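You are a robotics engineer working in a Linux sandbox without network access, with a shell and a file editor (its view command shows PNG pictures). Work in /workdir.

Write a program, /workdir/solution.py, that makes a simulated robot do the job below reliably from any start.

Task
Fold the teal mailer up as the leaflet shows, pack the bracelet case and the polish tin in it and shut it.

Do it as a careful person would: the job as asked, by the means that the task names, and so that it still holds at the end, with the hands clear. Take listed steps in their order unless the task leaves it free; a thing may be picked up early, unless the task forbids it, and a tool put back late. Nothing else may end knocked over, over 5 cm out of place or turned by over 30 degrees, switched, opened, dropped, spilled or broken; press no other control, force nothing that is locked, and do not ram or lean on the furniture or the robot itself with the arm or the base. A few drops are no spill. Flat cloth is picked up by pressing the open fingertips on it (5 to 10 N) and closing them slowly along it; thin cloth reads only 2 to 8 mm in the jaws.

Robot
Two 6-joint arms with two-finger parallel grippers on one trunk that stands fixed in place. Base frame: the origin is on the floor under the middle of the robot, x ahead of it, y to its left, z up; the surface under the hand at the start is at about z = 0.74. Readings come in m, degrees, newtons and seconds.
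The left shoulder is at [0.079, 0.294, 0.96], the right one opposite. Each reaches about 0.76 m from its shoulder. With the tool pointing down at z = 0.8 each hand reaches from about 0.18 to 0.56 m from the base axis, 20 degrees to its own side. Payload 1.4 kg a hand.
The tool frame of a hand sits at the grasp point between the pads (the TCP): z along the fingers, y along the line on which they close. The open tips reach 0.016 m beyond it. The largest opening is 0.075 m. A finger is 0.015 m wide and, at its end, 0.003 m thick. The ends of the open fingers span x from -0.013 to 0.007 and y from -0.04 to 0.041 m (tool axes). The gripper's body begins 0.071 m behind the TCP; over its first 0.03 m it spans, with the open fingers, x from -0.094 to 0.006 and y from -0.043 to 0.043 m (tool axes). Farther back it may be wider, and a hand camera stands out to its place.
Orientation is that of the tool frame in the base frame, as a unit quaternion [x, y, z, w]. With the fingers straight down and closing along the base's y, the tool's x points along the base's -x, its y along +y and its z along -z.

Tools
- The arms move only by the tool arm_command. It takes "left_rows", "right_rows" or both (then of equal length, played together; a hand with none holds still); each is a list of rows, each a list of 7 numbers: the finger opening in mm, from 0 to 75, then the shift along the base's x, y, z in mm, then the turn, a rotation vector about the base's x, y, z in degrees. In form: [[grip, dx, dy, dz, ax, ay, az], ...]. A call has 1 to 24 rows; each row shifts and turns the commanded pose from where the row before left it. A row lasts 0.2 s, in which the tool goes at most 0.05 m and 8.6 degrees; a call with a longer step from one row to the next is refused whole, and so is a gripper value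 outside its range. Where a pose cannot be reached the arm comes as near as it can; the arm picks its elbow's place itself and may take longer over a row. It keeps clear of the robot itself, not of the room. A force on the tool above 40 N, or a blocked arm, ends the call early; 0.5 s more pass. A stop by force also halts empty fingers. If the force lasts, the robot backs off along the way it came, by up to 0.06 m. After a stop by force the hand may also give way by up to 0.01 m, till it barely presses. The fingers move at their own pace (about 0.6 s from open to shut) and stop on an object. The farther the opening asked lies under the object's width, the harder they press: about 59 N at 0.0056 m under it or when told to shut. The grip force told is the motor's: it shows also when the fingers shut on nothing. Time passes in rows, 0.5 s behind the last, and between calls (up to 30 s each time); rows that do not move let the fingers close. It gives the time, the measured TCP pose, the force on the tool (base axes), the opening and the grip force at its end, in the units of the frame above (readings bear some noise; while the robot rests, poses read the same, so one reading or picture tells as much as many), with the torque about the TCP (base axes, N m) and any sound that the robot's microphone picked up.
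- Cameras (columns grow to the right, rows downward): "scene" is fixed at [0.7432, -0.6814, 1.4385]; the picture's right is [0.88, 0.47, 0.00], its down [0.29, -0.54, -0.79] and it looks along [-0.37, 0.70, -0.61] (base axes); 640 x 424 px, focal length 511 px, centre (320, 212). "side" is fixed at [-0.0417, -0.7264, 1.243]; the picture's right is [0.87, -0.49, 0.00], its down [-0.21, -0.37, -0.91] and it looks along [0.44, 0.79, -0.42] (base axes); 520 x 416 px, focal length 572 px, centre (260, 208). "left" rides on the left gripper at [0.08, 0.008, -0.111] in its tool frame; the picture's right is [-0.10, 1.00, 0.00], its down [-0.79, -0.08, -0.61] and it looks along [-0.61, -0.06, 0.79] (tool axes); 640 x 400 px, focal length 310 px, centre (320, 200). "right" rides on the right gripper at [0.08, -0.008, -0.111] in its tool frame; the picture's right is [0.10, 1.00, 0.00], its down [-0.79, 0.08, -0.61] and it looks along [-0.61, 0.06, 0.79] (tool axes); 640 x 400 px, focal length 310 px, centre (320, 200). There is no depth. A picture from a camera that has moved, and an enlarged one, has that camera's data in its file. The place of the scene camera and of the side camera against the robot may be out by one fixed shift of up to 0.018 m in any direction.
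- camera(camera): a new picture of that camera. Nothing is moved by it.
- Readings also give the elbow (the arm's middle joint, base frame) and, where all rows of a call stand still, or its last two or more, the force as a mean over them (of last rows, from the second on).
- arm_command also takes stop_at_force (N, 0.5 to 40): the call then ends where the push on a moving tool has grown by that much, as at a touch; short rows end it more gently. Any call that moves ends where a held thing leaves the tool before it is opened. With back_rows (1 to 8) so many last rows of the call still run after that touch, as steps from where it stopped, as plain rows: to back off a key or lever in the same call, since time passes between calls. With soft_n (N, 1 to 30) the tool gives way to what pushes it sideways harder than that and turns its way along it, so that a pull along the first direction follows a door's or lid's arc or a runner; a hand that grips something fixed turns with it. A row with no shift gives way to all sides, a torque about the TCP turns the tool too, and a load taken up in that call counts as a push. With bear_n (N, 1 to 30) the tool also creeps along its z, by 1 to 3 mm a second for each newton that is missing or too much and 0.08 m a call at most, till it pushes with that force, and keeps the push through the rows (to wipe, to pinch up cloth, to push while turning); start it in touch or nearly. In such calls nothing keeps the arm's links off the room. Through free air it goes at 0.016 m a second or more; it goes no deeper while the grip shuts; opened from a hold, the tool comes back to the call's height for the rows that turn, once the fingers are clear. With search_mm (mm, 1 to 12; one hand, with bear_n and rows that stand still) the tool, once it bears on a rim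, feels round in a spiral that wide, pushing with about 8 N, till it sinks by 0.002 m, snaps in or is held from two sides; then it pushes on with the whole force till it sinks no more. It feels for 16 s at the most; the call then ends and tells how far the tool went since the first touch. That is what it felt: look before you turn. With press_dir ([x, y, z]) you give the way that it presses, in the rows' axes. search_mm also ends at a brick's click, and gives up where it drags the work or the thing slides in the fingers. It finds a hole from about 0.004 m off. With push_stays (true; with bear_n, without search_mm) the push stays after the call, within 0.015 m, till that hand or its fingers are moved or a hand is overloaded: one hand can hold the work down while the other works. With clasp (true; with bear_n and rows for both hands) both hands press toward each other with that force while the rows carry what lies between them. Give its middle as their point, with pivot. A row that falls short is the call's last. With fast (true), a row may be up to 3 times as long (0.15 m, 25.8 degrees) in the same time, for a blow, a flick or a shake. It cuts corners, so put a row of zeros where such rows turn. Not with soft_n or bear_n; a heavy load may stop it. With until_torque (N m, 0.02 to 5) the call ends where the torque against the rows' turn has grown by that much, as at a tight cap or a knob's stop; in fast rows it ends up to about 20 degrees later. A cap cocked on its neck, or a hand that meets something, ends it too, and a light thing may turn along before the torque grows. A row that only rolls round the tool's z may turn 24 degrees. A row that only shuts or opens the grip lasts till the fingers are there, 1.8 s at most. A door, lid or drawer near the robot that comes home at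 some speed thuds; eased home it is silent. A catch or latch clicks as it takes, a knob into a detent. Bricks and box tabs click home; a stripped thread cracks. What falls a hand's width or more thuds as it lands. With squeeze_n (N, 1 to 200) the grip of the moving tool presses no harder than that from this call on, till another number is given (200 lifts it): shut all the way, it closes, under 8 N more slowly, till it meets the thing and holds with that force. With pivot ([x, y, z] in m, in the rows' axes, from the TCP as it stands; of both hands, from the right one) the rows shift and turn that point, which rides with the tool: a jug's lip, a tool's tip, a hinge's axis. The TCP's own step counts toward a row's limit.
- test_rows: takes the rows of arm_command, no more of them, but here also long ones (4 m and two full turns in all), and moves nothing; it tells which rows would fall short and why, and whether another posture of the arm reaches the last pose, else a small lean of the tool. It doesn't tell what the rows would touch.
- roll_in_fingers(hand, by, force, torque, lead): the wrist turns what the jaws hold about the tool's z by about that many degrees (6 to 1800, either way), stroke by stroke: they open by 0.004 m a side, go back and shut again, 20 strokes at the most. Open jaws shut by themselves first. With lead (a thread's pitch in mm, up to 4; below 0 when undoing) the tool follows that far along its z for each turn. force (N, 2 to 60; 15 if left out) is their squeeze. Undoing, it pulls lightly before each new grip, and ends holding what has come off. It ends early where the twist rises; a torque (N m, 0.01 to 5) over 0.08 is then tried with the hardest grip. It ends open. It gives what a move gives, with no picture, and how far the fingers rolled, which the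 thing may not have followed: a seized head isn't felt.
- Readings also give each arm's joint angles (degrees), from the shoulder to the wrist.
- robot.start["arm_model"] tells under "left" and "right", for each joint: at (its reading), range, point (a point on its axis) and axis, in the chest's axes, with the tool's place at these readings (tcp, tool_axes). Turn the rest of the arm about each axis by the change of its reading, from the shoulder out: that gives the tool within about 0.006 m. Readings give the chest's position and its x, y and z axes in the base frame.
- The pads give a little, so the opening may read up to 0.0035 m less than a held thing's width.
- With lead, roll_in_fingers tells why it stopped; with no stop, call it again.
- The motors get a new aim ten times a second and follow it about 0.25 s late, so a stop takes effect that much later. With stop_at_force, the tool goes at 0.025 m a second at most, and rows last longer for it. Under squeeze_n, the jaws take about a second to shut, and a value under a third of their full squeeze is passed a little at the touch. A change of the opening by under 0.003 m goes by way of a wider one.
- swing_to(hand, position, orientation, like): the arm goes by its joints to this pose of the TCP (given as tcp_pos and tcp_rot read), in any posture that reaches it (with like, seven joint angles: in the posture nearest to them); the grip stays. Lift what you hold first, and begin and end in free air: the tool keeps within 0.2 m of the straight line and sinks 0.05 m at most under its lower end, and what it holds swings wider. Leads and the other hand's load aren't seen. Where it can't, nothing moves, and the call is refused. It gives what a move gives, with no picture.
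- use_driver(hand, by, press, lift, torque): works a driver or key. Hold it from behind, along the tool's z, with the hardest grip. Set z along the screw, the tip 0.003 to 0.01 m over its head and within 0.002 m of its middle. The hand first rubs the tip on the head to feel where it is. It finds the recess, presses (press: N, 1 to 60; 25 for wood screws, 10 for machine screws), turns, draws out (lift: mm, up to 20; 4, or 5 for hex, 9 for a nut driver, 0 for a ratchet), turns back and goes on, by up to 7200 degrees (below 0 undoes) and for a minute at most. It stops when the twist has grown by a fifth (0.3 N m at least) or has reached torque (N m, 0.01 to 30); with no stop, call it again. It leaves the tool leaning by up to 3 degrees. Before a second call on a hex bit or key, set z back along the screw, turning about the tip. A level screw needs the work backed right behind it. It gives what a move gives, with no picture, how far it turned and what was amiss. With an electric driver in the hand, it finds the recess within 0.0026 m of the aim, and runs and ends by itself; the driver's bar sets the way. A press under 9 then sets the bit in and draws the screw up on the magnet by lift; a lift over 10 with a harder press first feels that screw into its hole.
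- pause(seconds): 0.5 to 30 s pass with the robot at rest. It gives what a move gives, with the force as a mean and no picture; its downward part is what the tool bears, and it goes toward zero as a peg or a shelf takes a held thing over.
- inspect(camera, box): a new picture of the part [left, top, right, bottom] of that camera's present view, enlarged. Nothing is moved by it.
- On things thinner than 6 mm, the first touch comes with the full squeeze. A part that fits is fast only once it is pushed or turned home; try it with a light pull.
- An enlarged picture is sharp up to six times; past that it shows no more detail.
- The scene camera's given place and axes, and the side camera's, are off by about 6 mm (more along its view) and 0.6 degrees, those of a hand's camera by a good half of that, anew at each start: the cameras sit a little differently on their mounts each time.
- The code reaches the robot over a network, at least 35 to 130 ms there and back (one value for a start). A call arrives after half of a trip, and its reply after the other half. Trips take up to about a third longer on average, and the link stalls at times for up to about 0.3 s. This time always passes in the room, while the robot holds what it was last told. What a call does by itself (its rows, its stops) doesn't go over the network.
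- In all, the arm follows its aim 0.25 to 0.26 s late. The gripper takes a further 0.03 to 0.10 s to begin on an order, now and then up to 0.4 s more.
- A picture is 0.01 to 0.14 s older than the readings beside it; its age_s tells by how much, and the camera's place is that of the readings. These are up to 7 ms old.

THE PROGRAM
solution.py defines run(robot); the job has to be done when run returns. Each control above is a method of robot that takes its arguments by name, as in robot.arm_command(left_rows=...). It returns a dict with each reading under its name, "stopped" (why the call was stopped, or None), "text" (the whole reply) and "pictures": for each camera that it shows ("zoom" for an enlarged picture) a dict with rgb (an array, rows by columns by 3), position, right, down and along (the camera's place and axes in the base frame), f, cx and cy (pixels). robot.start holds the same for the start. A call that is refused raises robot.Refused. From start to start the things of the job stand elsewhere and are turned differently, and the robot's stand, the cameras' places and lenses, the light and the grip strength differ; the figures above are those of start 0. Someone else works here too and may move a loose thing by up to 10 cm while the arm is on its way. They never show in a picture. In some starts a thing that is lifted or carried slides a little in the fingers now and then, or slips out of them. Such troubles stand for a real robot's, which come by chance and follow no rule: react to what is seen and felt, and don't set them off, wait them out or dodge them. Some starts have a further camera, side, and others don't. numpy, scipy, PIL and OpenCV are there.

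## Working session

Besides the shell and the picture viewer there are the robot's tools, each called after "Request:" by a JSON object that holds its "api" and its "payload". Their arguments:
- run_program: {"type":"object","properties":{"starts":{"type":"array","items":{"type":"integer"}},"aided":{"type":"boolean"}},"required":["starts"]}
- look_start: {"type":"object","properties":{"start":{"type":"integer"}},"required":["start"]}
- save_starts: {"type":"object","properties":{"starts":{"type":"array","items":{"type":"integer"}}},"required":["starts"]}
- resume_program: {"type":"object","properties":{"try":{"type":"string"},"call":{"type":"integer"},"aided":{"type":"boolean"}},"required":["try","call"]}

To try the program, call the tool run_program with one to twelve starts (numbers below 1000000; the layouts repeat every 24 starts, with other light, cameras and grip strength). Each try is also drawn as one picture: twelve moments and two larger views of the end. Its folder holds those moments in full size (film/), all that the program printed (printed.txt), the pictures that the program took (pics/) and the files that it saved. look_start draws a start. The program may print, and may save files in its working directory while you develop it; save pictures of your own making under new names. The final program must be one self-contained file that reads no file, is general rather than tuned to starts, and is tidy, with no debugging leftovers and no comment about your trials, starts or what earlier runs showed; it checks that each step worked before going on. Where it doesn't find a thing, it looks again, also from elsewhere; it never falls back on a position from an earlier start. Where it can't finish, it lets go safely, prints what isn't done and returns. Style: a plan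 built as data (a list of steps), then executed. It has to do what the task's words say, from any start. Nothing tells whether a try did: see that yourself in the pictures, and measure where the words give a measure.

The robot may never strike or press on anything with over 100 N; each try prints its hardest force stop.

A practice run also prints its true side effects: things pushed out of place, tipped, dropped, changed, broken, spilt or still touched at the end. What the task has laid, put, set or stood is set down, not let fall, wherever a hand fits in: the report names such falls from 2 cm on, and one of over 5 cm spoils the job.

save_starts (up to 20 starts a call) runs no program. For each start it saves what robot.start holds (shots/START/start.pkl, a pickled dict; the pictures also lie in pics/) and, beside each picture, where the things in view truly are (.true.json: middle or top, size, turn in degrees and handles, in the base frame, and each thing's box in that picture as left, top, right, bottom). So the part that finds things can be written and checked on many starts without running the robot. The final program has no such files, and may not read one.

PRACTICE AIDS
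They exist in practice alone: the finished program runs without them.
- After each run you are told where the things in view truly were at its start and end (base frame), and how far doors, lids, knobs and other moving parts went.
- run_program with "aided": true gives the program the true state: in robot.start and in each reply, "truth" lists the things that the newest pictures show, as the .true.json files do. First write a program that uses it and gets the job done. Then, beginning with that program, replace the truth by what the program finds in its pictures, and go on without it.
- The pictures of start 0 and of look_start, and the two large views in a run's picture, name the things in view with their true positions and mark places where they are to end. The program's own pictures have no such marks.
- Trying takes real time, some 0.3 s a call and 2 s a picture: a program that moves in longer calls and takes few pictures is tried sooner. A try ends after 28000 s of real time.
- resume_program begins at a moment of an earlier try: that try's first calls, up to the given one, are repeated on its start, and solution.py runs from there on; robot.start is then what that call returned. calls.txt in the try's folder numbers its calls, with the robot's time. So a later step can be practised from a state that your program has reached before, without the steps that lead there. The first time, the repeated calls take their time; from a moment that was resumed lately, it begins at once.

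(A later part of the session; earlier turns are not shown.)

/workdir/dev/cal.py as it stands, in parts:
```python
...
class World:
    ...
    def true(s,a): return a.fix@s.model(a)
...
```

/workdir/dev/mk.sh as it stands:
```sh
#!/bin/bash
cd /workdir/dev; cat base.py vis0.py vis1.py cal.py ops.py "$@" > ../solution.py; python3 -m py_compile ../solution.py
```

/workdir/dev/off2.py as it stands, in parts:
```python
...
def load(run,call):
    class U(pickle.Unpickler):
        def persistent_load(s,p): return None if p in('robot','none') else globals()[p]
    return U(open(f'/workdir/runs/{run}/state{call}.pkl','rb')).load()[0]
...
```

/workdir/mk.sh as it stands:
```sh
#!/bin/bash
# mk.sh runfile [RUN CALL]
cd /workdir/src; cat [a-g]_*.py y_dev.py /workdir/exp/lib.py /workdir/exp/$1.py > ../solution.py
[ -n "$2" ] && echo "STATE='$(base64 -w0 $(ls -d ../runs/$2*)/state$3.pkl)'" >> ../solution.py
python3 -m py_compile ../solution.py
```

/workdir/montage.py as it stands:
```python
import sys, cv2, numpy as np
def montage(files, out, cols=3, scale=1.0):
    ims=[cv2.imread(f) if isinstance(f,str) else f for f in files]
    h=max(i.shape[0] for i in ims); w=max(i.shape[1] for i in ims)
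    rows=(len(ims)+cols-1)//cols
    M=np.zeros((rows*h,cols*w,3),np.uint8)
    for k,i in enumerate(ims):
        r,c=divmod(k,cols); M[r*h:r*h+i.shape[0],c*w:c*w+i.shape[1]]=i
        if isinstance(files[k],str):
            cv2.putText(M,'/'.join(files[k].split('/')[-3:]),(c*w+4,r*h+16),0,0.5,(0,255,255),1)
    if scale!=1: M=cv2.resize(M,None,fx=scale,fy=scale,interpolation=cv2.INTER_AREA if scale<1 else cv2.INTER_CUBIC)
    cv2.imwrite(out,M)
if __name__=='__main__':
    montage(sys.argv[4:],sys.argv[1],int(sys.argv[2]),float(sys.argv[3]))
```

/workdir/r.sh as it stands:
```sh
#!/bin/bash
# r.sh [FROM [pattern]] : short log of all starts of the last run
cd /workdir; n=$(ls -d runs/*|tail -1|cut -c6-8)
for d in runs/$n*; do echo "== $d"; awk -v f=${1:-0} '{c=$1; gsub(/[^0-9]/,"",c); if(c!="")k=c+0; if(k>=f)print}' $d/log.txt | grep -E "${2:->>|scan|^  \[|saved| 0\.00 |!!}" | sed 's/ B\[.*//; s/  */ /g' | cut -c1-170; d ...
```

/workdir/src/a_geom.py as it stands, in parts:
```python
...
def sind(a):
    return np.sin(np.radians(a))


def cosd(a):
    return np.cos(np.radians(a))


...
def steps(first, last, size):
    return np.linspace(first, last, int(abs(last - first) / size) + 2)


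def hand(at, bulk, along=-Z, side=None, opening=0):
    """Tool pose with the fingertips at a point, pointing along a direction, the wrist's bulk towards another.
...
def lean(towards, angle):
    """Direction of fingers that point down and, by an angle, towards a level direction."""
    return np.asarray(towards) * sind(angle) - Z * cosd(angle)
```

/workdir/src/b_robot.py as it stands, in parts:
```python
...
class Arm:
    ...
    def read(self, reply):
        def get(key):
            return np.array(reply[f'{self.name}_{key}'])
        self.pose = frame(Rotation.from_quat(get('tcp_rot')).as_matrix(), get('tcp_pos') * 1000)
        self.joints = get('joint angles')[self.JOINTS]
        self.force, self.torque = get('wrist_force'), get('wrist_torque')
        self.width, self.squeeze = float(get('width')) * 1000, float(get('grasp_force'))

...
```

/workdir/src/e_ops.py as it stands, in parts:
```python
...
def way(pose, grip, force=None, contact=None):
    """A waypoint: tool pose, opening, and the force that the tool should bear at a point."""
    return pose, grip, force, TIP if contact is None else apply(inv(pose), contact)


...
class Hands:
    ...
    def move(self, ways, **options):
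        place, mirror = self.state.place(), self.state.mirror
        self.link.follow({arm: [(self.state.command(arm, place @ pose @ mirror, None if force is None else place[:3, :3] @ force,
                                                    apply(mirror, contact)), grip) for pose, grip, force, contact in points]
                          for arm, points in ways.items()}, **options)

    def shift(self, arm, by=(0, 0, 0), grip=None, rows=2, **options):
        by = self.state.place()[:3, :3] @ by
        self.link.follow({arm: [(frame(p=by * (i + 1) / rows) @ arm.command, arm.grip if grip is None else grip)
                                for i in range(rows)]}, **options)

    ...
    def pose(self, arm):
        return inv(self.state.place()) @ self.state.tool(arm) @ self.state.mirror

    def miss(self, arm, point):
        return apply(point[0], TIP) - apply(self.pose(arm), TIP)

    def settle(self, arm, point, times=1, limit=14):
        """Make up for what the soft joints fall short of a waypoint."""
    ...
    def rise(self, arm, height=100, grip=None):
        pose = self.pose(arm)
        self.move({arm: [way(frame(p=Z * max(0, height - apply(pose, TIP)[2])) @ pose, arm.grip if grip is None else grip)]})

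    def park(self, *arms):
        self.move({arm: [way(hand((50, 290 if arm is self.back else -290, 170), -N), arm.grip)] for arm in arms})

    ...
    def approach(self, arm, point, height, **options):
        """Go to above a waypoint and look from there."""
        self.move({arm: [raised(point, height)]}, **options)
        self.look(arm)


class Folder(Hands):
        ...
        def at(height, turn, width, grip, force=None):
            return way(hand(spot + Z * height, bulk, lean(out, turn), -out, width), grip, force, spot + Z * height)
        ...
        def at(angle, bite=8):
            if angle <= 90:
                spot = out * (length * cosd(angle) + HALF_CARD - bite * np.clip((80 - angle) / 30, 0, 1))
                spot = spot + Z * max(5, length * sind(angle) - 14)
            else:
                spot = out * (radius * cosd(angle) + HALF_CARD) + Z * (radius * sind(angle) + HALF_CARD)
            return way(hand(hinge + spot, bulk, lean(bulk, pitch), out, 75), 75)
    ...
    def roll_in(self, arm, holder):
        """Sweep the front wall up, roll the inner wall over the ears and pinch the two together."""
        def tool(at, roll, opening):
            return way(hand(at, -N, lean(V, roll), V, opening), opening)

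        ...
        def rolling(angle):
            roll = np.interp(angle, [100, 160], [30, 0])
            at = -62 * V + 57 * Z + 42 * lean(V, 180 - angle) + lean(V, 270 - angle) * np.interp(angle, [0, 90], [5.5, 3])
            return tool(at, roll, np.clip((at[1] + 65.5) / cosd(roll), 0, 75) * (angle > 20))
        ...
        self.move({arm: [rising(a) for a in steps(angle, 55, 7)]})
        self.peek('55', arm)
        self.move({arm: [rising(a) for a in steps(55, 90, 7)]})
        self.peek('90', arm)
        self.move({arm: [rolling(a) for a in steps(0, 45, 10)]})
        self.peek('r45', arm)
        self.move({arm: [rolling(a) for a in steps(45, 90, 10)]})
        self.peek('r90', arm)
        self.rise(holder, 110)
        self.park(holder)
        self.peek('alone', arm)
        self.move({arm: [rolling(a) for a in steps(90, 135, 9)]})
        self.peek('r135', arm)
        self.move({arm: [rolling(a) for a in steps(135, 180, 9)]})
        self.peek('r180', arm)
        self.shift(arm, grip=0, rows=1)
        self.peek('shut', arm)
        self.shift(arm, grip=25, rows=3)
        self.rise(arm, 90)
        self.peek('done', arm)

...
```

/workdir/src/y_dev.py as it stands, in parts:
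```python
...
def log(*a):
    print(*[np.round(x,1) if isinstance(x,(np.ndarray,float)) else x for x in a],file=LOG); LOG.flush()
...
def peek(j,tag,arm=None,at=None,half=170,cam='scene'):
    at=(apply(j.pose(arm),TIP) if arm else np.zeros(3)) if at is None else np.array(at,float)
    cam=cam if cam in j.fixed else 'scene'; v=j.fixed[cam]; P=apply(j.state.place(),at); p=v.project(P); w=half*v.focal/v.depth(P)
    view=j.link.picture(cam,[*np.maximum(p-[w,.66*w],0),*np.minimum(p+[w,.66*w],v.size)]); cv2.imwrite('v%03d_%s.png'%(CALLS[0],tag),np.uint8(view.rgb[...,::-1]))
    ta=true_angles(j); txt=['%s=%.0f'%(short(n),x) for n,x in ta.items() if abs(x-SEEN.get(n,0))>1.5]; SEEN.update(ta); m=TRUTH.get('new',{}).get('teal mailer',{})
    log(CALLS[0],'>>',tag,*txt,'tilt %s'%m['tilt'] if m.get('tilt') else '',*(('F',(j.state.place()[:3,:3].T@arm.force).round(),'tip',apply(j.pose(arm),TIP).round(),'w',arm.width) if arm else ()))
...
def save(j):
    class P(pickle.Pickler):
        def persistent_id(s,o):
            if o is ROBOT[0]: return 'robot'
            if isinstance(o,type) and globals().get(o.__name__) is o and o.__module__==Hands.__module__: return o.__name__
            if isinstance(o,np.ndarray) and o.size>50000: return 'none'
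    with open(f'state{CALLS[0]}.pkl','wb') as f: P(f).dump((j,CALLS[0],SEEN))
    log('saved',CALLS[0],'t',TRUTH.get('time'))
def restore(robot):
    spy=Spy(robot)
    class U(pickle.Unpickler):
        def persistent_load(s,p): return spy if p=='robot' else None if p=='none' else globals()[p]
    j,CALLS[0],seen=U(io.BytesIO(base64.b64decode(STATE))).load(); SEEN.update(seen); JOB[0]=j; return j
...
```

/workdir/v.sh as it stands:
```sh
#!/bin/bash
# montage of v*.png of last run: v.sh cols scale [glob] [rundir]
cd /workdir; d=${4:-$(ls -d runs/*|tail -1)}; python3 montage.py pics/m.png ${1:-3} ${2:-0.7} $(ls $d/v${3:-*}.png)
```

Request:
{"api": "resume_program", "payload": {"try": "044_start8", "call": 191, "aided": true}}

```text
start 8: the program ran to its end; ended at 341 s after 30 calls; force stops 0; side effects: none; picture: runs/045_start8/film.png
truly, at the start (base frame, m): teal mailer middle [0.421, 0.046, 0.741], turned 167.0 degrees; bracelet case middle [0.548, 0.357, 0.748], turned -2.0 degrees; teal mailer inside top [0.421, 0.045, 0.742], turned 167.0 degrees; polish tin middle [0.363, -0.313, 0.748], turned 94.0 degrees; teal mailer right front ear middle [0.331, 0.161, 0.741], turned to -0.0 degrees (shut 90.0, open 0.0); teal mailer right lid wing middle [0.277, -0.111, 0.741], turned to 0.0 degrees (shut 90.0, open 0.0); teal mailer right back ear middle [0.289, -0.017, 0.741], turned to 0.0 degrees (shut 90.0, open 0.0); teal mailer right side middle [0.309, 0.072, 0.741], turned to -0.0 degrees (shut 90.0, open 0.0); teal mailer lid middle [0.379, -0.132, 0.741], turned to -0.0 degrees (shut 90.0, open 0.0); teal mailer back wall middle [0.399, -0.045, 0.741], turned to -0.0 degrees (shut 90.0, open 0.0); teal mailer front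 wall middle [0.442, 0.137, 0.741], turned to -0.0 degrees (shut 90.0, open 0.0); teal mailer wall top middle [0.449, 0.167, 0.741], turned to -0.0 degrees (shut 90.0, open 0.0); teal mailer inner wall middle [0.456, 0.196, 0.741], turned to -0.0 degrees (shut 90.0, open 0.0); teal mailer lid flap middle [0.359, -0.215, 0.741], turned to -0.0 degrees (shut 90.0, open 0.0); teal mailer left lid wing middle [0.479, -0.159, 0.741], turned to 0.0 degrees (shut 90.0, open 0.0); teal mailer left back ear middle [0.511, -0.069, 0.741], turned to 0.0 degrees (shut 90.0, open 0.0)
truly, at the end (base frame, m): teal mailer middle [0.424, 0.038, 0.741], turned 173.0 degrees; bracelet case middle [0.548, 0.357, 0.748], turned -2.0 degrees; teal mailer inside top [0.424, 0.037, 0.742], turned 173.0 degrees; polish tin middle [0.363, -0.313, 0.748], turned 94.0 degrees; teal mailer right front ear middle [0.373, 0.108, 0.771], turned to 88.8 degrees (shut 90.0, open 0.0); teal mailer front wall middle [0.434, 0.13, 0.75], turned to 18.5 degrees (shut 90.0, open 0.0); teal mailer left front ear middle [0.495, 0.097, 0.775], turned to 81.7 degrees (shut 90.0, open 0.0); teal mailer wall top middle [0.438, 0.159, 0.76], turned to 9.0 degrees (shut 90.0, open 0.0); teal mailer inner wall middle [0.44, 0.182, 0.779], turned to 12.2 degrees (shut 90.0, open 0.0); teal mailer right side middle [0.337, 0.048, 0.77], turned to 86.8 degrees (shut 90.0, open 0.0); teal mailer left side middle [0.516, 0.028, 0.769], turned to 77.1 degrees (shut 90.0, open 0.0); teal mailer right back ear middle [0.359, -0.019, 0.771], turned to 84.7 degrees (shut 90.0, open 0.0); teal mailer left back ear middle [0.48, -0.033, 0.775], turned to 85.8 degrees (shut 90.0, open 0.0); teal mailer back wall middle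 [0.413, -0.054, 0.741], turned to -0.0 degrees (shut 90.0, open 0.0); teal mailer lid flap middle [0.394, -0.227, 0.745], turned to 10.1 degrees (shut 90.0, open 0.0); teal mailer right lid wing middle [0.3, -0.135, 0.741], turned to 0.2 degrees (shut 90.0, open 0.0)
truly, parts that move: teal mailer right front ear turns from 90 (shut) to 0 (open) degrees: -0 at the start, -0 to 89.5 on the way, 88.8 at the end; teal mailer right lid wing turns from 90 (shut) to 0 (open) degrees: 0 at the start, 0 to 0.2 on the way, 0.2 at the end; teal mailer right back ear turns from 90 (shut) to 0 (open) degrees: 0 at the start, 0 to 84.8 on the way, 84.7 at the end; teal mailer right side turns from 90 (shut) to 0 (open) degrees: -0 at the start, -0 to 90.7 on the way, 86.8 at the end; teal mailer lid turns from 90 (shut) to 0 (open) degrees: -0 at the start, -0.6 to -0 on the way, -0.1 at the end; teal mailer back wall turns from 90 (shut) to 0 (open) degrees: -0 at the start, -2.1 to 0.3 on the way, -0 at the end; teal mailer front wall turns from 90 (shut) to 0 (open) degrees: -0 at the start, -0 to 44.1 on the way, 18.5 at the end; teal mailer wall top turns from 90 (shut) to 0 (open) degrees: -0 at the start, -3.6 to 29.5 on the way, 9 at the end
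```

```bash
cd /workdir; ./r.sh 0 . ; ./v.sh 4 0.5
```

```text
== runs/045_start8
196 >> pin fw=20 F [ 3. 3. 18.] tip [-9. 13. 11.] w 0.1
saved 196 t 314.8
198 left 0.87
201 >> under iw=-3 wt=-4 fw=9 F [ 4. -3. 1.] tip [ 3. -183. 16.] w 0.0
203 >> 55 iw=35 wt=30 fw=17 F [-6. -4. 1.] tip [ 2. -133. 79.] w 0.0
205 >> 90 fw=18 iw=12 wt=9 F [-2. -1. -2.] tip [ 3. -68. 95.] w 0.0
207 >> r45 F [ 0. -1. 1.] tip [ -1. -52. 83.] w 35.1
209 >> r90 F [3. 0. 0.] tip [ -1. -45. 47.] w 52.3
212 >> alone F [ 2. -0. 1.] tip [ -1. -45. 47.] w 52.3
214 >> r135 F [-0. 0. 0.] tip [ -0. -49. 26.] w 36.0
216 >> r180 fs=76 F [ 1. -0. 1.] tip [ 0. -61. 17.] w 5.6
218 >> shut F [-1. -0. 0.] tip [ 0. -62. 16.] w 0.0
221 >> done F [-1. 1. -2.] tip [ 2. -63. 84.] w 25.1
saved 221 t 341.2
```

View /workdir/pics/m.png

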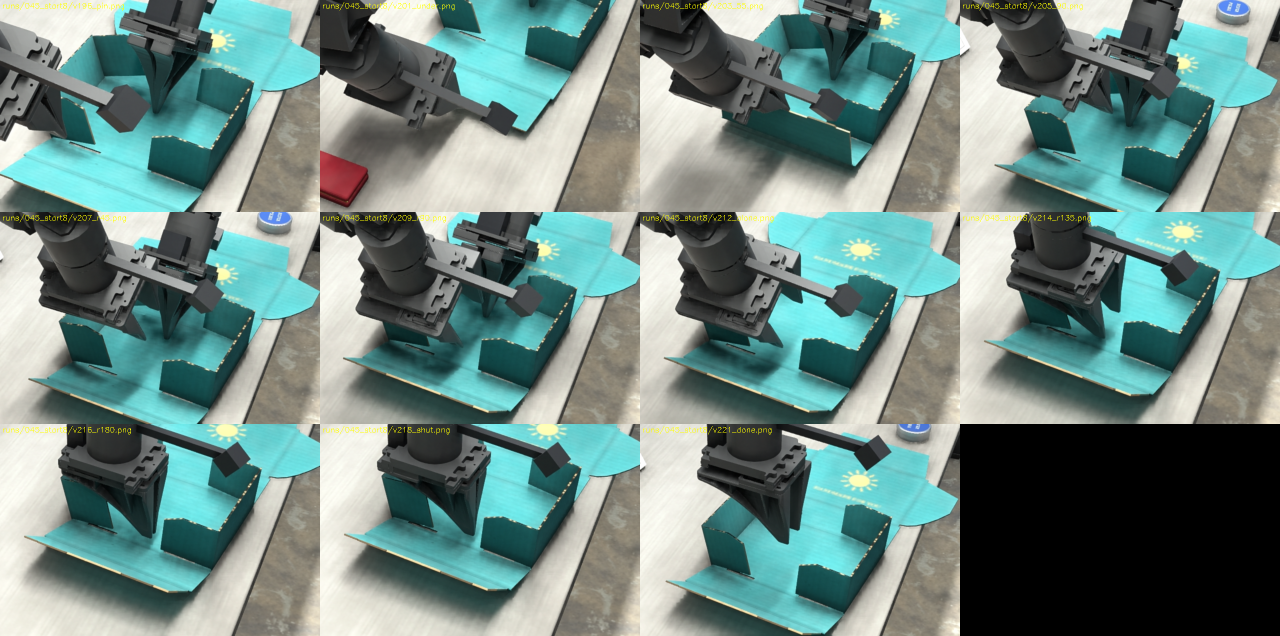

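```bash
cd /workdir && python3 - <<'E'
p='src/e_ops.py'; s=open(p).read()
old=s[s.index("        def tool(at, roll, opening):"):s.index("        self.rise(holder, 110)")]
new='''        def at(wall, curl):
            up, top, inner = (lean(-V, 90 + a) for a in (wall, wall + curl / 2, wall + curl))
            spot = -64.5 * V + 57 * up + 4.7 * top + 39 * inner + 3 * lean(-V, wall + curl)
            roll = np.interp(wall + curl, [70, 120, 190, 250], [38, 30, 30, 0])
            opening = np.clip((spot[1] + 66) / cosd(roll), 0, 75) * np.clip((curl - 30) / 25, 0, 1)
            return way(hand(spot, -N, lean(V, roll), V, opening), opening)

        def under(clear):
            angle = self.state['front wall']
            v = -64.5 - 118 * cosd(angle) + (118 * sind(angle) - 10) * 0.58 - 4 - clear
            return way(hand((0, v, 10), -N, lean(V, 38)), 0)
        self.approach(arm, under(42), 70, squeeze_n=200)
        self.move({arm: [under(42)]})
        self.settle(arm, under(42))
        self.move({arm: [under(0)]}, step=20)
        self.peek('under', arm)
        self.move({arm: [at(40, 19)]}, step=15)
        self.peek('40', arm)
        self.move({arm: [at(a, 19 + (a - 40) / 5) for a in steps(40, 92, 7)]})
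        self.peek('90', arm)
        self.move({arm: [at(92, a) for a in steps(30, 60, 10)]})
        self.peek('r60', arm)
        self.move({arm: [at(92, a) for a in steps(60, 90, 10)]})
        self.peek('r90', arm)
'''
s=s.replace(old,new).replace("[rolling(a) for a in steps(90, 135, 9)]","[at(91, a) for a in steps(90, 135, 9)]").replace("[rolling(a) for a in steps(135, 180, 9)]","[at(90, a) for a in steps(135, 180, 9)]")
open(p,'w').write(s)
E
cat > exp/b.py <<'E'
def run(robot):
    j=restore(robot); a,h=j.front,j.back
    j.roll_in(a,h); save(j)
E
./mk.sh b 045_start8 196
```

```text
(no output)
```

Request:
{"api": "resume_program", "payload": {"try": "045_start8", "call": 196, "aided": true}}

```text
start 8: the program ran to its end; ended at 344 s after 27 calls; force stops 0; side effects: post mailer inner is still touched; picture: runs/046_start8/film.png
truly, at the start (base frame, m): teal mailer middle [0.421, 0.046, 0.741], turned 167.0 degrees; bracelet case middle [0.548, 0.357, 0.748], turned -2.0 degrees; teal mailer inside top [0.421, 0.045, 0.742], turned 167.0 degrees; polish tin middle [0.363, -0.313, 0.748], turned 94.0 degrees; teal mailer right front ear middle [0.331, 0.161, 0.741], turned to -0.0 degrees (shut 90.0, open 0.0); teal mailer right lid wing middle [0.277, -0.111, 0.741], turned to 0.0 degrees (shut 90.0, open 0.0); teal mailer right back ear middle [0.289, -0.017, 0.741], turned to 0.0 degrees (shut 90.0, open 0.0); teal mailer right side middle [0.309, 0.072, 0.741], turned to -0.0 degrees (shut 90.0, open 0.0); teal mailer lid middle [0.379, -0.132, 0.741], turned to -0.0 degrees (shut 90.0, open 0.0); teal mailer back wall middle [0.399, -0.045, 0.741], turned to -0.0 degrees (shut 90.0, open 0.0); teal mailer front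 wall middle [0.442, 0.137, 0.741], turned to -0.0 degrees (shut 90.0, open 0.0); teal mailer wall top middle [0.449, 0.167, 0.741], turned to -0.0 degrees (shut 90.0, open 0.0); teal mailer inner wall middle [0.456, 0.196, 0.741], turned to -0.0 degrees (shut 90.0, open 0.0); teal mailer lid flap middle [0.359, -0.215, 0.741], turned to -0.0 degrees (shut 90.0, open 0.0); teal mailer left lid wing middle [0.479, -0.159, 0.741], turned to 0.0 degrees (shut 90.0, open 0.0); teal mailer left back ear middle [0.511, -0.069, 0.741], turned to 0.0 degrees (shut 90.0, open 0.0)
truly, at the end (base frame, m): teal mailer middle [0.423, 0.062, 0.741], turned 176.0 degrees; bracelet case middle [0.548, 0.357, 0.748], turned -2.0 degrees; teal mailer inside top [0.423, 0.061, 0.742], turned 176.0 degrees; polish tin middle [0.363, -0.313, 0.748], turned 94.0 degrees; teal mailer wall top middle [0.424, 0.078, 0.774], turned to 46.3 degrees (shut 90.0, open 0.0); teal mailer inner wall middle [0.422, 0.048, 0.769], turned to -0.8 degrees (shut 90.0, open 0.0); teal mailer front wall middle [0.426, 0.104, 0.758], turned to 144.3 degrees (shut 90.0, open 0.0); teal mailer left front ear middle [0.524, 0.089, 0.768], turned to 161.0 degrees (shut 90.0, open 0.0); teal mailer right front ear middle [0.328, 0.104, 0.768], turned to 161.1 degrees (shut 90.0, open 0.0); teal mailer left side middle [0.528, 0.054, 0.762], turned to 46.6 degrees (shut 90.0, open 0.0); teal mailer left back ear middle [0.502, -0.009, 0.782], turned to 85.2 degrees (shut 90.0, open 0.0); teal mailer right side middle [0.318, 0.071, 0.762], turned to 46.8 degrees (shut 90.0, open 0.0); teal mailer right back ear middle [0.334, 0.004, 0.782], turned to 84.1 degrees (shut 90.0, open 0.0); teal mailer back wall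 middle [0.416, -0.031, 0.741], turned to 0.0 degrees (shut 90.0, open 0.0); teal mailer lid flap middle [0.402, -0.204, 0.745], turned to 10.1 degrees (shut 90.0, open 0.0); teal mailer lid middle [0.409, -0.12, 0.741], turned to -0.0 degrees (shut 90.0, open 0.0)
truly, parts that move: teal mailer right front ear turns from 90 (shut) to 0 (open) degrees: -0 at the start, -0 to 163.1 on the way, 161.1 at the end; teal mailer right lid wing turns from 90 (shut) to 0 (open) degrees: 0 at the start, 0 to 0.2 on the way, 0.2 at the end; teal mailer right back ear turns from 90 (shut) to 0 (open) degrees: 0 at the start, 0 to 84.8 on the way, 84.1 at the end; teal mailer right side turns from 90 (shut) to 0 (open) degrees: -0 at the start, -0 to 87.2 on the way, 46.8 at the end; teal mailer lid turns from 90 (shut) to 0 (open) degrees: -0 at the start, -0.3 to -0 on the way, -0 at the end; teal mailer back wall turns from 90 (shut) to 0 (open) degrees: -0 at the start, -0.1 to 0.3 on the way, 0 at the end; teal mailer front wall turns from 90 (shut) to 0 (open) degrees: -0 at the start, -0 to 145.6 on the way, 144.3 at the end; teal mailer wall top turns from 90 (shut) to 0 (open) degrees: -0 at the start, -0 to 77.9 on the way, 46.3 at the end
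```

```bash
cd /workdir; ./r.sh 0 . ; ./v.sh 4 0.5
```

```text
== runs/046_start8
198 left 0.88
202 >> under fw=22 F [6. 1. 1.] tip [ 2. -163. 7.] w 0.0
204 >> 40 iw=5 wt=5 fw=43 F [-2. -1. -1.] tip [ 1. -137. 67.] w 0.0
206 >> 90 iw=11 wt=13 fw=91 nfe=102 ffe=95 F [ 2. -4. -1.] tip [ 2. -55. 93.] w 0.0
208 >> r60 wt=22 fw=102 nfe=130 ffe=127 ns=75 F [-1. -2. 4.] tip [ 1. -49. 78.] w 45.2
210 >> r90 wt=26 iw=14 fw=110 nfe=144 ffe=144 ns=72 F [ 4. -2. 5.] tip [ -0. -38. 62.] w 53.2
213 >> alone F [ 1. -0. 3.] tip [ -0. -38. 62.] w 53.2
215 >> r135 wt=52 fw=122 nfe=159 ffe=159 ns=66 fs=65 F [-3. 2. 3.] tip [ -3. -34. 45.] w 36.9
 [216] stopped in row 7 (left hand): the held thing left the tool; the commanded pose is now the measured one
218 >> r180 wt=67 fw=141 iw=-0 nfe=161 ffe=161 ns=49 fs=49 F [0. 4. 7.] tip [ -7. -40. 36.] w 10.5
220 >> shut wt=78 iw=-6 ns=44 fs=43 F [0. 3. 8.] tip [ -8. -45. 35.] w 7.9
223 >> done wt=46 iw=-1 fw=144 fs=47 ns=47 F [-8. 2. -1.] tip [ -7. -51. 83.] w 24.6
saved 223 t 344.1
```

View /workdir/pics/m.png

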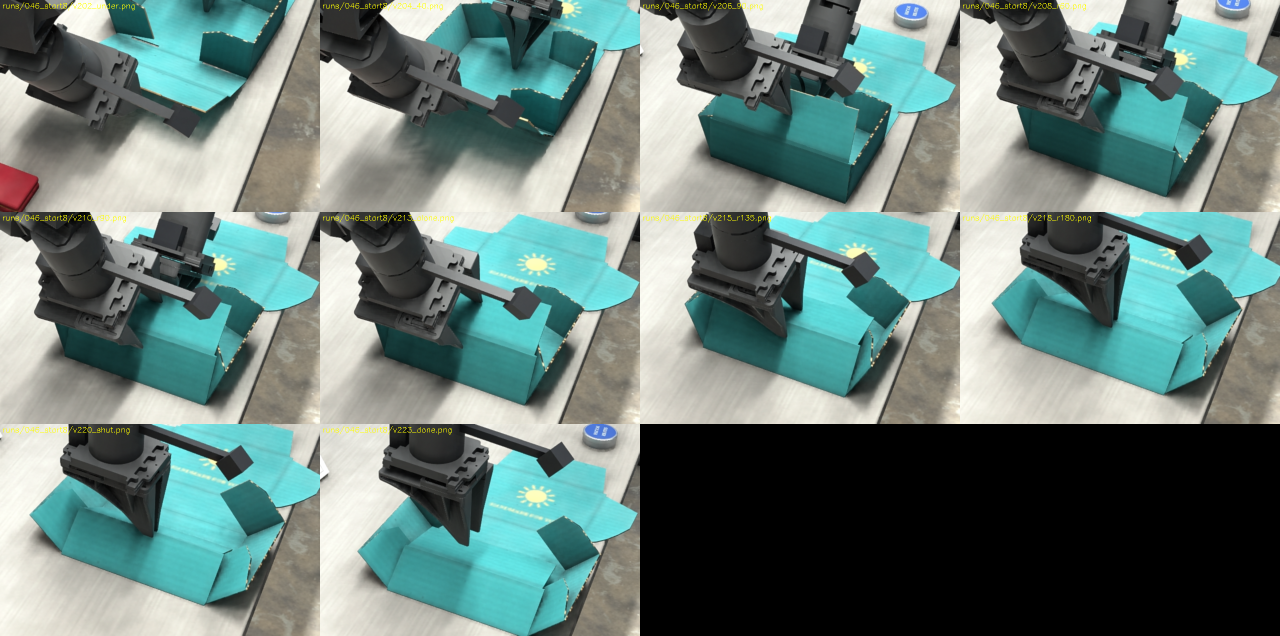

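```bash
cd /workdir; python3 - <<'E'
p='src/e_ops.py'; s=open(p).read()
old=s[s.index("        def at(wall, curl):"):s.index("        def under(clear):")]
new='''        def at(wall, curl):
            up, top, inner = (lean(-V, 90 + a) for a in (wall, wall + curl / 2, wall + curl))
            spot = 57 * up + 4.7 * top + 42 * inner + 3 * lean(-V, wall + curl)
            roll = np.interp(wall + curl, [150, 190, 250], [38, 30, 0])
            gap = np.interp(curl, [110, 150], [7, 1.5]) - spot @ lean(-V, wall)
            opening = np.clip(gap / sind(wall + roll), 0, 75) * np.clip((curl - 30) / 25, 0, 1)
            return way(hand(spot - 64.5 * V, -N, lean(V, roll), V, opening), opening)

        def rolled(first, last):
            return [at(np.interp(curl, [15, 30, 80, 100, 135], [40, 58, 70, 78, 87]), curl) for curl in steps(first, last, 6)]

'''
s=s.replace(old,new)
old=s[s.index("        self.move({arm: [at(40, 19)]}, step=15)"):s.index("        self.shift(arm, grip=0, rows=1)\n        self.peek('shut'")]
new='''        self.move({arm: [at(40, 15)]}, step=15)
        for a,b in((15,30),(30,55),(55,80),(80,100)):
            self.move({arm: rolled(a,b)}); self.peek('c%d'%b, arm); log('   miss',self.miss(arm,rolled(a,b)[-1]))
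        self.rise(holder, 110)
        self.park(holder)
        for a,b in((100,125),(125,150),(150,180)):
            self.move({arm: rolled(a,b)}); self.peek('c%d'%b, arm); log('   miss',self.miss(arm,rolled(a,b)[-1]))
'''
s=s.replace(old,new)
open(p,'w').write(s)
E
./mk.sh b 045_start8 196
```

```text
(no output)
```

Request:
{"api": "resume_program", "payload": {"try": "045_start8", "call": 196, "aided": true}}

```text
start 8: the program ran to its end; ended at 346 s after 28 calls; force stops 0; side effects: post mailer front is still touched; post mailer inner is still touched; picture: runs/047_start8/film.png
truly, at the start (base frame, m): teal mailer middle [0.421, 0.046, 0.741], turned 167.0 degrees; bracelet case middle [0.548, 0.357, 0.748], turned -2.0 degrees; teal mailer inside top [0.421, 0.045, 0.742], turned 167.0 degrees; polish tin middle [0.363, -0.313, 0.748], turned 94.0 degrees; teal mailer right front ear middle [0.331, 0.161, 0.741], turned to -0.0 degrees (shut 90.0, open 0.0); teal mailer right lid wing middle [0.277, -0.111, 0.741], turned to 0.0 degrees (shut 90.0, open 0.0); teal mailer right back ear middle [0.289, -0.017, 0.741], turned to 0.0 degrees (shut 90.0, open 0.0); teal mailer right side middle [0.309, 0.072, 0.741], turned to -0.0 degrees (shut 90.0, open 0.0); teal mailer lid middle [0.379, -0.132, 0.741], turned to -0.0 degrees (shut 90.0, open 0.0); teal mailer back wall middle [0.399, -0.045, 0.741], turned to -0.0 degrees (shut 90.0, open 0.0); teal mailer front wall middle [0.442, 0.137, 0.741], turned to -0.0 degrees (shut 90.0, open 0.0); teal mailer wall top middle [0.449, 0.167, 0.741], turned to -0.0 degrees (shut 90.0, open 0.0); teal mailer inner wall middle [0.456, 0.196, 0.741], turned to -0.0 degrees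 (shut 90.0, open 0.0); teal mailer lid flap middle [0.359, -0.215, 0.741], turned to -0.0 degrees (shut 90.0, open 0.0); teal mailer left lid wing middle [0.479, -0.159, 0.741], turned to 0.0 degrees (shut 90.0, open 0.0); teal mailer left back ear middle [0.511, -0.069, 0.741], turned to 0.0 degrees (shut 90.0, open 0.0)
truly, at the end (base frame, m): teal mailer middle [0.419, 0.046, 0.788], turned 175.0 degrees; bracelet case middle [0.548, 0.357, 0.748], turned -2.0 degrees; teal mailer inside top [0.419, 0.044, 0.788], turned 175.0 degrees; polish tin middle [0.363, -0.313, 0.748], turned 94.0 degrees; teal mailer front wall middle [0.424, 0.103, 0.829], turned to 89.0 degrees (shut 90.0, open 0.0); teal mailer inner wall middle [0.422, 0.084, 0.829], turned to 53.4 degrees (shut 90.0, open 0.0); teal mailer wall top middle [0.423, 0.096, 0.856], turned to 96.2 degrees (shut 90.0, open 0.0); teal mailer right front ear middle [0.368, 0.106, 0.827], turned to 89.6 degrees (shut 90.0, open 0.0); teal mailer left front ear middle [0.48, 0.096, 0.828], turned to 89.6 degrees (shut 90.0, open 0.0); teal mailer right side middle [0.333, 0.047, 0.816], turned to 91.0 degrees (shut 90.0, open 0.0); teal mailer left side middle [0.504, 0.032, 0.816], turned to 89.8 degrees (shut 90.0, open 0.0); teal mailer right back ear middle [0.357, -0.019, 0.802], turned to 84.3 degrees (shut 90.0, open 0.0); teal mailer left back ear middle [0.469, -0.028, 0.802], turned to 85.4 degrees (shut 90.0, open 0.0); teal mailer back wall middle [0.411, -0.046, 0.769], turned to 0.5 degrees (shut 90.0, open 0.0); teal mailer lid flap middle [0.396, -0.217, 0.741], turned to 10.7 degrees (shut 90.0, open 0.0); teal mailer right lid wing middle [0.299, -0.128, 0.752], turned to 0.2 degrees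 (shut 90.0, open 0.0)
truly, parts that move: teal mailer right front ear turns from 90 (shut) to 0 (open) degrees: -0 at the start, -0 to 117.9 on the way, 89.6 at the end; teal mailer right lid wing turns from 90 (shut) to 0 (open) degrees: 0 at the start, 0 to 0.2 on the way, 0.2 at the end; teal mailer right back ear turns from 90 (shut) to 0 (open) degrees: 0 at the start, 0 to 84.7 on the way, 84.3 at the end; teal mailer right side turns from 90 (shut) to 0 (open) degrees: -0 at the start, -0 to 91.2 on the way, 91 at the end; teal mailer lid turns from 90 (shut) to 0 (open) degrees: -0 at the start, -0.3 to -0 on the way, -0.1 at the end; teal mailer back wall turns from 90 (shut) to 0 (open) degrees: -0 at the start, -0 to 0.5 on the way, 0.5 at the end; teal mailer front wall turns from 90 (shut) to 0 (open) degrees: -0 at the start, -0 to 91.9 on the way, 89 at the end; teal mailer wall top turns from 90 (shut) to 0 (open) degrees: -0 at the start, -0 to 102.9 on the way, 96.2 at the end
```

```bash
cd /workdir; ./r.sh 0 . ; ./v.sh 4 0.5
```

```text
== runs/047_start8
198 left 0.87
202 >> under F [-5. -2. -4.] tip [ 1. -162. 8.] w 0.0
205 >> c30 iw=6 wt=6 fw=63 F [-3. -2. -1.] tip [ -0. -107. 91.] w 0.0
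 miss [0.2 6. 4. ]
207 >> c55 fw=83 ffe=87 F [-0. -2. 1.] tip [ -1. -94. 83.] w 43.1
 miss [ 0.7 5.4 -2. ]
209 >> c80 wt=17 iw=13 fw=91 nfe=104 ffe=96 F [-4. -3. 2.] tip [ -1. -74. 71.] w 53.0
 miss [ 0.7 5.9 -5.6]
211 >> c100 wt=57 nfe=118 ffe=110 fs=80 F [ 3. -3. 2.] tip [ -1. -60. 56.] w 56.0
 miss [ 0.7 5. -6.8]
215 >> c125 wt=72 iw=17 nfe=105 fs=87 F [ 3. -2. 7.] tip [ -1. -46. 51.] w 47.4
 miss [ 1.5 -3.9 -18.3]
217 >> c150 wt=103 iw=35 nfe=92 ffe=91 ns=91 fs=90 F [ 6. -3. 4.] tip [ -2. -46. 32.] w 30.2
 miss [ 1.7 -6.5 -9.3]
219 >> c180 iw=63 wt=101 nfe=90 F [-4. 2. 4.] tip [ -3. -53. 28.] w 14.9
 miss [ 3.4 -9.6 -12.3]
221 >> shut F [-2. 2. 5.] tip [ -3. -53. 27.] w 14.7
224 >> done iw=53 wt=96 tilt 12 F [ 6. -3. -2.] tip [ 1. -57. 85.] w 25.0
saved 224 t 345.6
```

View /workdir/pics/m.png

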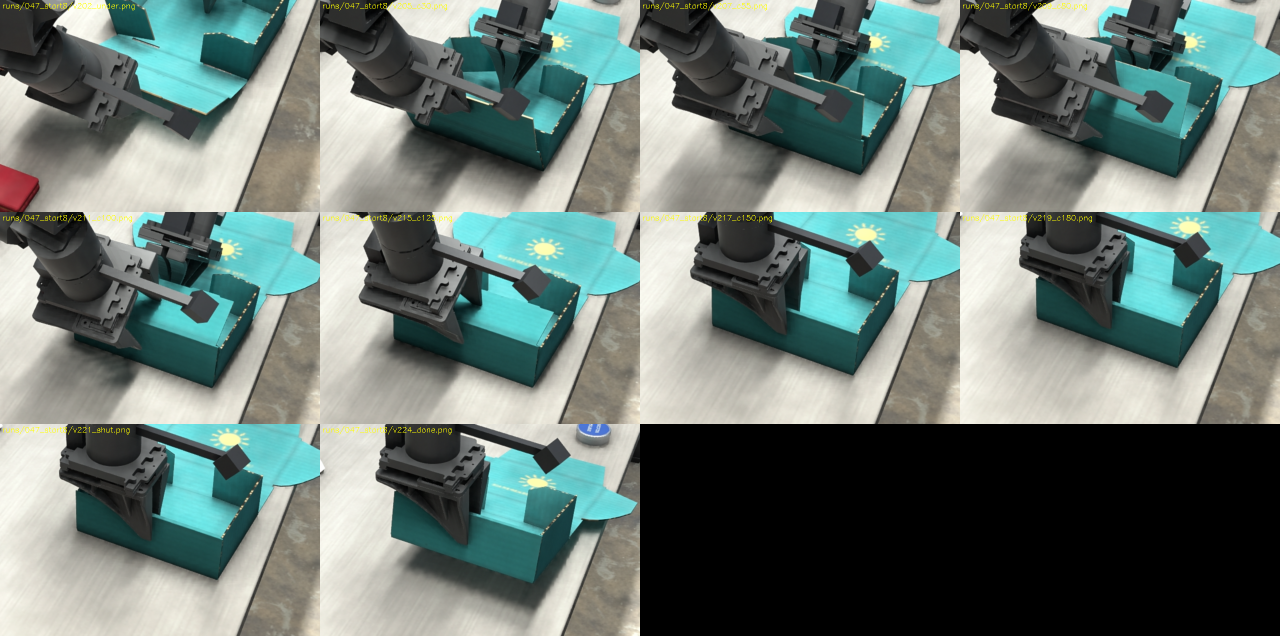

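```bash
cd /workdir; python3 - <<'E'
p='src/e_ops.py'; s=open(p).read()
s=s.replace("spot = 57 * up + 4.7 * top + 42 * inner + 3 * lean(-V, wall + curl)","spot = 57 * up + 4.7 * top + np.interp(curl, [60, 130], [44, 52]) * inner + 3 * lean(-V, wall + curl)")
s=s.replace("roll = np.interp(wall + curl, [150, 190, 250], [38, 30, 0])","roll = np.interp(wall + curl, [150, 180, 225], [38, 30, 0])")
s=s.replace("return way(hand(spot - 64.5 * V, -N, lean(V, roll), V, opening), opening)\n\n        def rolled","return way(hand(spot - 64.5 * V, -N, lean(V, roll), V, opening), opening, Z * np.interp(curl, [70, 110], [0, 3]))\n\n        def rolled")
old=s[s.index("        for a,b in((100,125),(125,150),(150,180)):"):s.index("        self.peek('done', arm)")]
new='''        for a,b in((100,125),(125,146)):
            self.move({arm: rolled(a,b)}); self.peek('c%d'%b, arm); log('   miss',self.miss(arm,rolled(a,b)[-1]))
        self.settle(arm, at(87, 146), 2); self.peek('settled', arm)
        self.move({arm: [way(hand((0, -65.5, 9), -N, lean(V, 0), -V, w), w) for w in (34, 28, 22, 16, 10, 5, 0, 0)]})
        self.peek('shut', arm); log('sq',arm.squeeze)
        self.shift(arm, grip=40, rows=3); self.peek('open', arm)
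        self.rise(arm, 90)
'''
s=s.replace(old,new)
open(p,'w').write(s)
E
./mk.sh b 045_start8 196
```

```text
(no output)
```

Request:
{"api": "resume_program", "payload": {"try": "045_start8", "call": 196, "aided": true}}

```text
start 8: the program ran to its end; ended at 347 s after 30 calls; force stops 0; side effects: post mailer front is still touched; post mailer inner is still touched; picture: runs/048_start8/film.png
truly, at the start (base frame, m): teal mailer middle [0.421, 0.046, 0.741], turned 167.0 degrees; bracelet case middle [0.548, 0.357, 0.748], turned -2.0 degrees; teal mailer inside top [0.421, 0.045, 0.742], turned 167.0 degrees; polish tin middle [0.363, -0.313, 0.748], turned 94.0 degrees; teal mailer right front ear middle [0.331, 0.161, 0.741], turned to -0.0 degrees (shut 90.0, open 0.0); teal mailer right lid wing middle [0.277, -0.111, 0.741], turned to 0.0 degrees (shut 90.0, open 0.0); teal mailer right back ear middle [0.289, -0.017, 0.741], turned to 0.0 degrees (shut 90.0, open 0.0); teal mailer right side middle [0.309, 0.072, 0.741], turned to -0.0 degrees (shut 90.0, open 0.0); teal mailer lid middle [0.379, -0.132, 0.741], turned to -0.0 degrees (shut 90.0, open 0.0); teal mailer back wall middle [0.399, -0.045, 0.741], turned to -0.0 degrees (shut 90.0, open 0.0); teal mailer front wall middle [0.442, 0.137, 0.741], turned to -0.0 degrees (shut 90.0, open 0.0); teal mailer wall top middle [0.449, 0.167, 0.741], turned to -0.0 degrees (shut 90.0, open 0.0); teal mailer inner wall middle [0.456, 0.196, 0.741], turned to -0.0 degrees (shut 90.0, open 0.0); teal mailer lid flap middle [0.359, -0.215, 0.741], turned to -0.0 degrees (shut 90.0, open 0.0); teal mailer left lid wing middle [0.479, -0.159, 0.741], turned to 0.0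 degrees (shut 90.0, open 0.0); teal mailer left back ear middle [0.511, -0.069, 0.741], turned to 0.0 degrees (shut 90.0, open 0.0)
truly, at the end (base frame, m): teal mailer middle [0.421, 0.053, 0.777], turned 175.0 degrees; bracelet case middle [0.548, 0.357, 0.748], turned -2.0 degrees; teal mailer inside top [0.421, 0.051, 0.778], turned 175.0 degrees; polish tin middle [0.363, -0.313, 0.748], turned 94.0 degrees; teal mailer inner wall middle [0.424, 0.085, 0.83], turned to 73.8 degrees (shut 90.0, open 0.0); teal mailer wall top middle [0.426, 0.109, 0.847], turned to 50.7 degrees (shut 90.0, open 0.0); teal mailer front wall middle [0.426, 0.113, 0.817], turned to 84.9 degrees (shut 90.0, open 0.0); teal mailer right front ear middle [0.369, 0.114, 0.817], turned to 89.3 degrees (shut 90.0, open 0.0); teal mailer left front ear middle [0.483, 0.104, 0.817], turned to 89.3 degrees (shut 90.0, open 0.0); teal mailer right side middle [0.334, 0.055, 0.805], turned to 88.6 degrees (shut 90.0, open 0.0); teal mailer left side middle [0.507, 0.04, 0.805], turned to 88.6 degrees (shut 90.0, open 0.0); teal mailer right back ear middle [0.358, -0.012, 0.794], turned to 84.1 degrees (shut 90.0, open 0.0); teal mailer left back ear middle [0.473, -0.021, 0.794], turned to 85.1 degrees (shut 90.0, open 0.0); teal mailer back wall middle [0.413, -0.039, 0.761], turned to 1.7 degrees (shut 90.0, open 0.0); teal mailer lid flap middle [0.399, -0.211, 0.742], turned to 10.1 degrees (shut 90.0, open 0.0); teal mailer right lid wing middle [0.302, -0.122, 0.748], turned to 0.4 degrees (shut 90.0, open 0.0)
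truly, parts that move: teal mailer right front ear turns from 90 (shut) to 0 (open) degrees: -0 at the start, -0 to 114.5 on the way, 89.3 at the end; teal mailer right lid wing turns from 90 (shut) to 0 (open) degrees: 0 at the start, 0 to 0.4 on the way, 0.4 at the end; teal mailer right back ear turns from 90 (shut) to 0 (open) degrees: 0 at the start, 0 to 84.7 on the way, 84.1 at the end; teal mailer right side turns from 90 (shut) to 0 (open) degrees: -0 at the start, -0 to 91.6 on the way, 88.6 at the end; teal mailer lid turns from 90 (shut) to 0 (open) degrees: -0 at the start, -0.3 to -0 on the way, -0.3 at the end; teal mailer back wall turns from 90 (shut) to 0 (open) degrees: -0 at the start, -2.1 to 1.7 on the way, 1.7 at the end; teal mailer front wall turns from 90 (shut) to 0 (open) degrees: -0 at the start, -0 to 91.6 on the way, 84.9 at the end; teal mailer wall top turns from 90 (shut) to 0 (open) degrees: -0 at the start, -0 to 74.3 on the way, 50.7 at the end
```

```bash
cd /workdir; ./r.sh 0 . ; ./v.sh 4 0.5
```

```text
== runs/048_start8
198 left 0.89
202 >> under fw=22 F [5. 1. 0.] tip [ 2. -161. 7.] w 0.0
205 >> c30 iw=6 wt=6 fw=63 F [-1. -1. 0.] tip [ 1. -107. 92.] w 0.0
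 miss [-0.8 6. 4.5]
207 >> c55 fw=83 ffe=87 F [ 2. -1. 1.] tip [ -0. -93. 83.] w 43.9
 miss [ 0.2 4.9 -1.3]
209 >> c80 wt=24 iw=14 fw=91 nfe=98 ffe=98 F [ 6. -1. 4.] tip [ -1. -70. 70.] w 58.3
 miss [ 1.2 3.3 -3.9]
211 >> c100 wt=69 nfe=114 ffe=111 fs=85 F [ 2. -3. 4.] tip [ -2. -58. 49.] w 62.3
 miss [ 1.5 5.7 -1. ]
215 >> c125 iw=27 nfe=111 ffe=109 ns=89 fs=89 F [-0. -3. 9.] tip [ -5. -43. 50.] w 53.0
 miss [ 5. -3.3 -18.5]
217 >> c146 wt=66 iw=42 nfe=107 ffe=103 ns=92 F [ 1. -3. 14.] tip [ -7. -39. 48.] w 37.9
 miss [ 7.2 -9.9 -29.5]
220 >> settled wt=43 iw=82 nfe=101 ffe=99 F [ 1. 0. 16.] tip [ -7. -40. 39.] w 38.2
222 >> shut iw=106 wt=74 nfe=90 ffe=90 ns=90 bw=-2 tilt 3 F [-6. 5. 5.] tip [ -6. -52. 23.] w 5.7
sq 53.7
224 >> open iw=90 wt=63 bw=-0 F [ 2. -0. 2.] tip [ -3. -58. 19.] w 39.6
226 >> done iw=74 wt=51 fw=85 bw=2 tilt 11 F [ 0. -0. -2.] tip [ -0. -59. 86.] w 39.6
saved 226 t 346.7
```

View /workdir/pics/m.png

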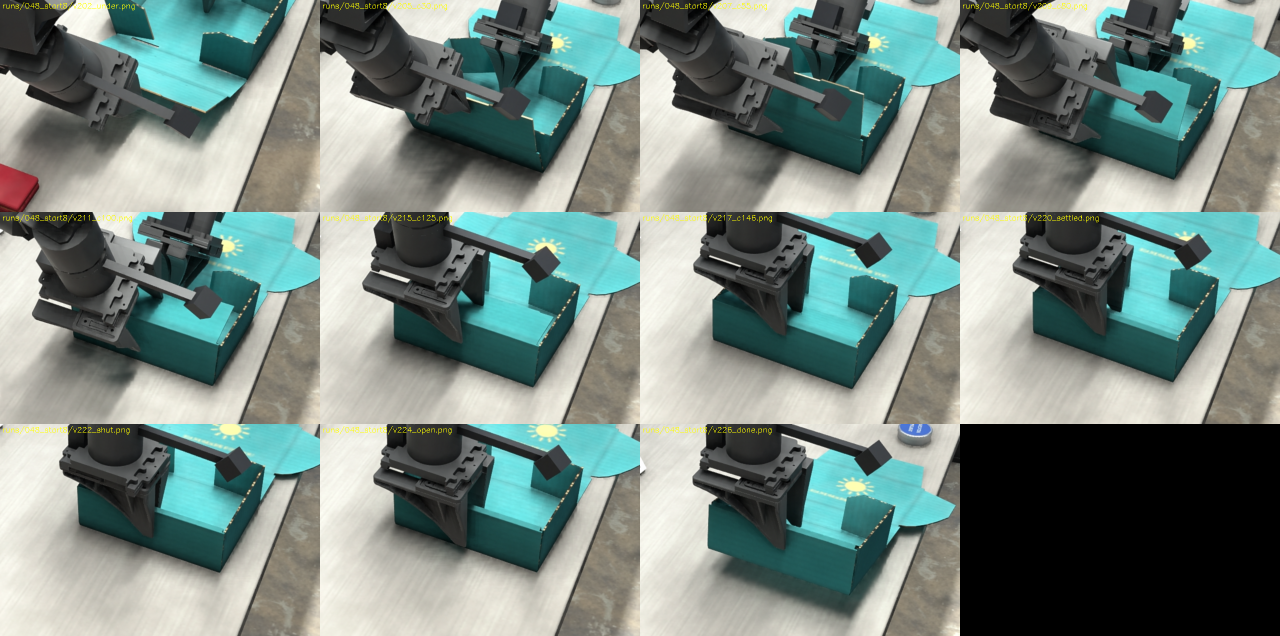

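```bash
cd /workdir && python3 - <<'E'
import json
t=json.load(open('shots/8/pics/000_scene.true.json')) if __import__('os').path.exists('shots/8/pics/000_scene.true.json') else None
t=t['things'] if isinstance(t,dict) else t
for x in t:
    if any(k in x['name'] for k in('inner','wall top','inside','flap')) or x['name']=='teal mailer': print(x)
E
tail -12 runs/048_start8/calls.txt | cut -c1-200
```

```text
{'name': 'teal mailer', 'centre': [0.421, 0.046, 0.741], 'size': [0.172, 0.129, 0.002], 'yaw': 167.0, 'tilt': 0, 'foot_top_z': [0.74, 0.742], 'box': [296, 199, 426, 280]}
{'name': 'teal mailer inside', 'top': [0.421, 0.045, 0.742], 'size': [0.146, 0.096], 'yaw': 167.0}
{'name': 'teal mailer wall top', 'centre': [0.449, 0.167, 0.741], 'moves': 'turns', 'axis': [0.97, -0.23, 0.0], 'pivot': [0.449, 0.164, 0.741], 'now': -0.0, 'shut_open': [90.0, 0.0], 'box': [273, 256, 364, 303]}
{'name': 'teal mailer inner wall', 'centre': [0.456, 0.196, 0.741], 'handles': [[0.461, 0.216, 0.741]], 'moves': 'turns', 'axis': [0.97, -0.23, 0.0], 'pivot': [0.45, 0.169, 0.741], 'now': -0.0, 'shut_open': [90.0, 0.0], 'box': [251, 257, 363, 327]}
{'name': 'teal mailer lid flap', 'centre': [0.359, -0.215, 0.741], 'handles': [[0.355, -0.232, 0.741]], 'moves': 'turns', 'axis': [-0.97, 0.23, 0.0], 'pivot': [0.365, -0.191, 0.741], 'now': -0.0, 'shut_open': [90.0, 0.0], 'box': [433, 159, 472, 184]}
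215 337.4 s inspect
216 339.0 s arm_command
217 339.2 s inspect
218 340.2 s arm_command
219 341.3 s arm_command
220 341.4 s inspect
221 343.7 s arm_command
222 343.8 s inspect
223 345.3 s arm_command
224 345.4 s inspect
225 346.7 s arm_command
226 346.8 s inspect
```

```bash
cd /workdir && cat >> src/y_dev.py <<'E'
def resync(j,robot,call):
    CALLS[0]=call
    for a in j.link.arms.values(): a.read(robot.start); a.command=a.pose.copy(); a.grip=a.width
E
cat > exp/b.py <<'E'
def run(robot):
    j=restore(robot); a,h=j.front,j.back; resync(j,robot,221); a.grip=0
    def P(v,z,f=0,g=0,roll=0): return way(hand((0,v,z),-N,lean(V,roll)),g,Z*f)
    j.move({a:[P(-62,23,0,8)]*3}); j.peek('8mm',a)
    j.move({a:[P(-62,9,4,8)]*3},step=8); j.peek('down',a)
    j.move({a:[P(-62,9,4,0)]*6},squeeze_n=10); j.peek('sq10',a)
    j.move({a:[P(-62,5,10,0)]},step=8); j.peek('sq10 down',a)
    j.move({a:[P(-62,5,10,0)]*6},squeeze_n=200); j.peek('sq200',a)
    for r in(8,-8,0): j.move({a:[P(-62,5,6,0,r)]*3},turn=3); j.peek('roll%d'%r,a)
    j.move({a:[P(-62,9,0,40)]*3}); j.peek('open',a)
E
./mk.sh b 048_start8 226
```

```text
(no output)
```

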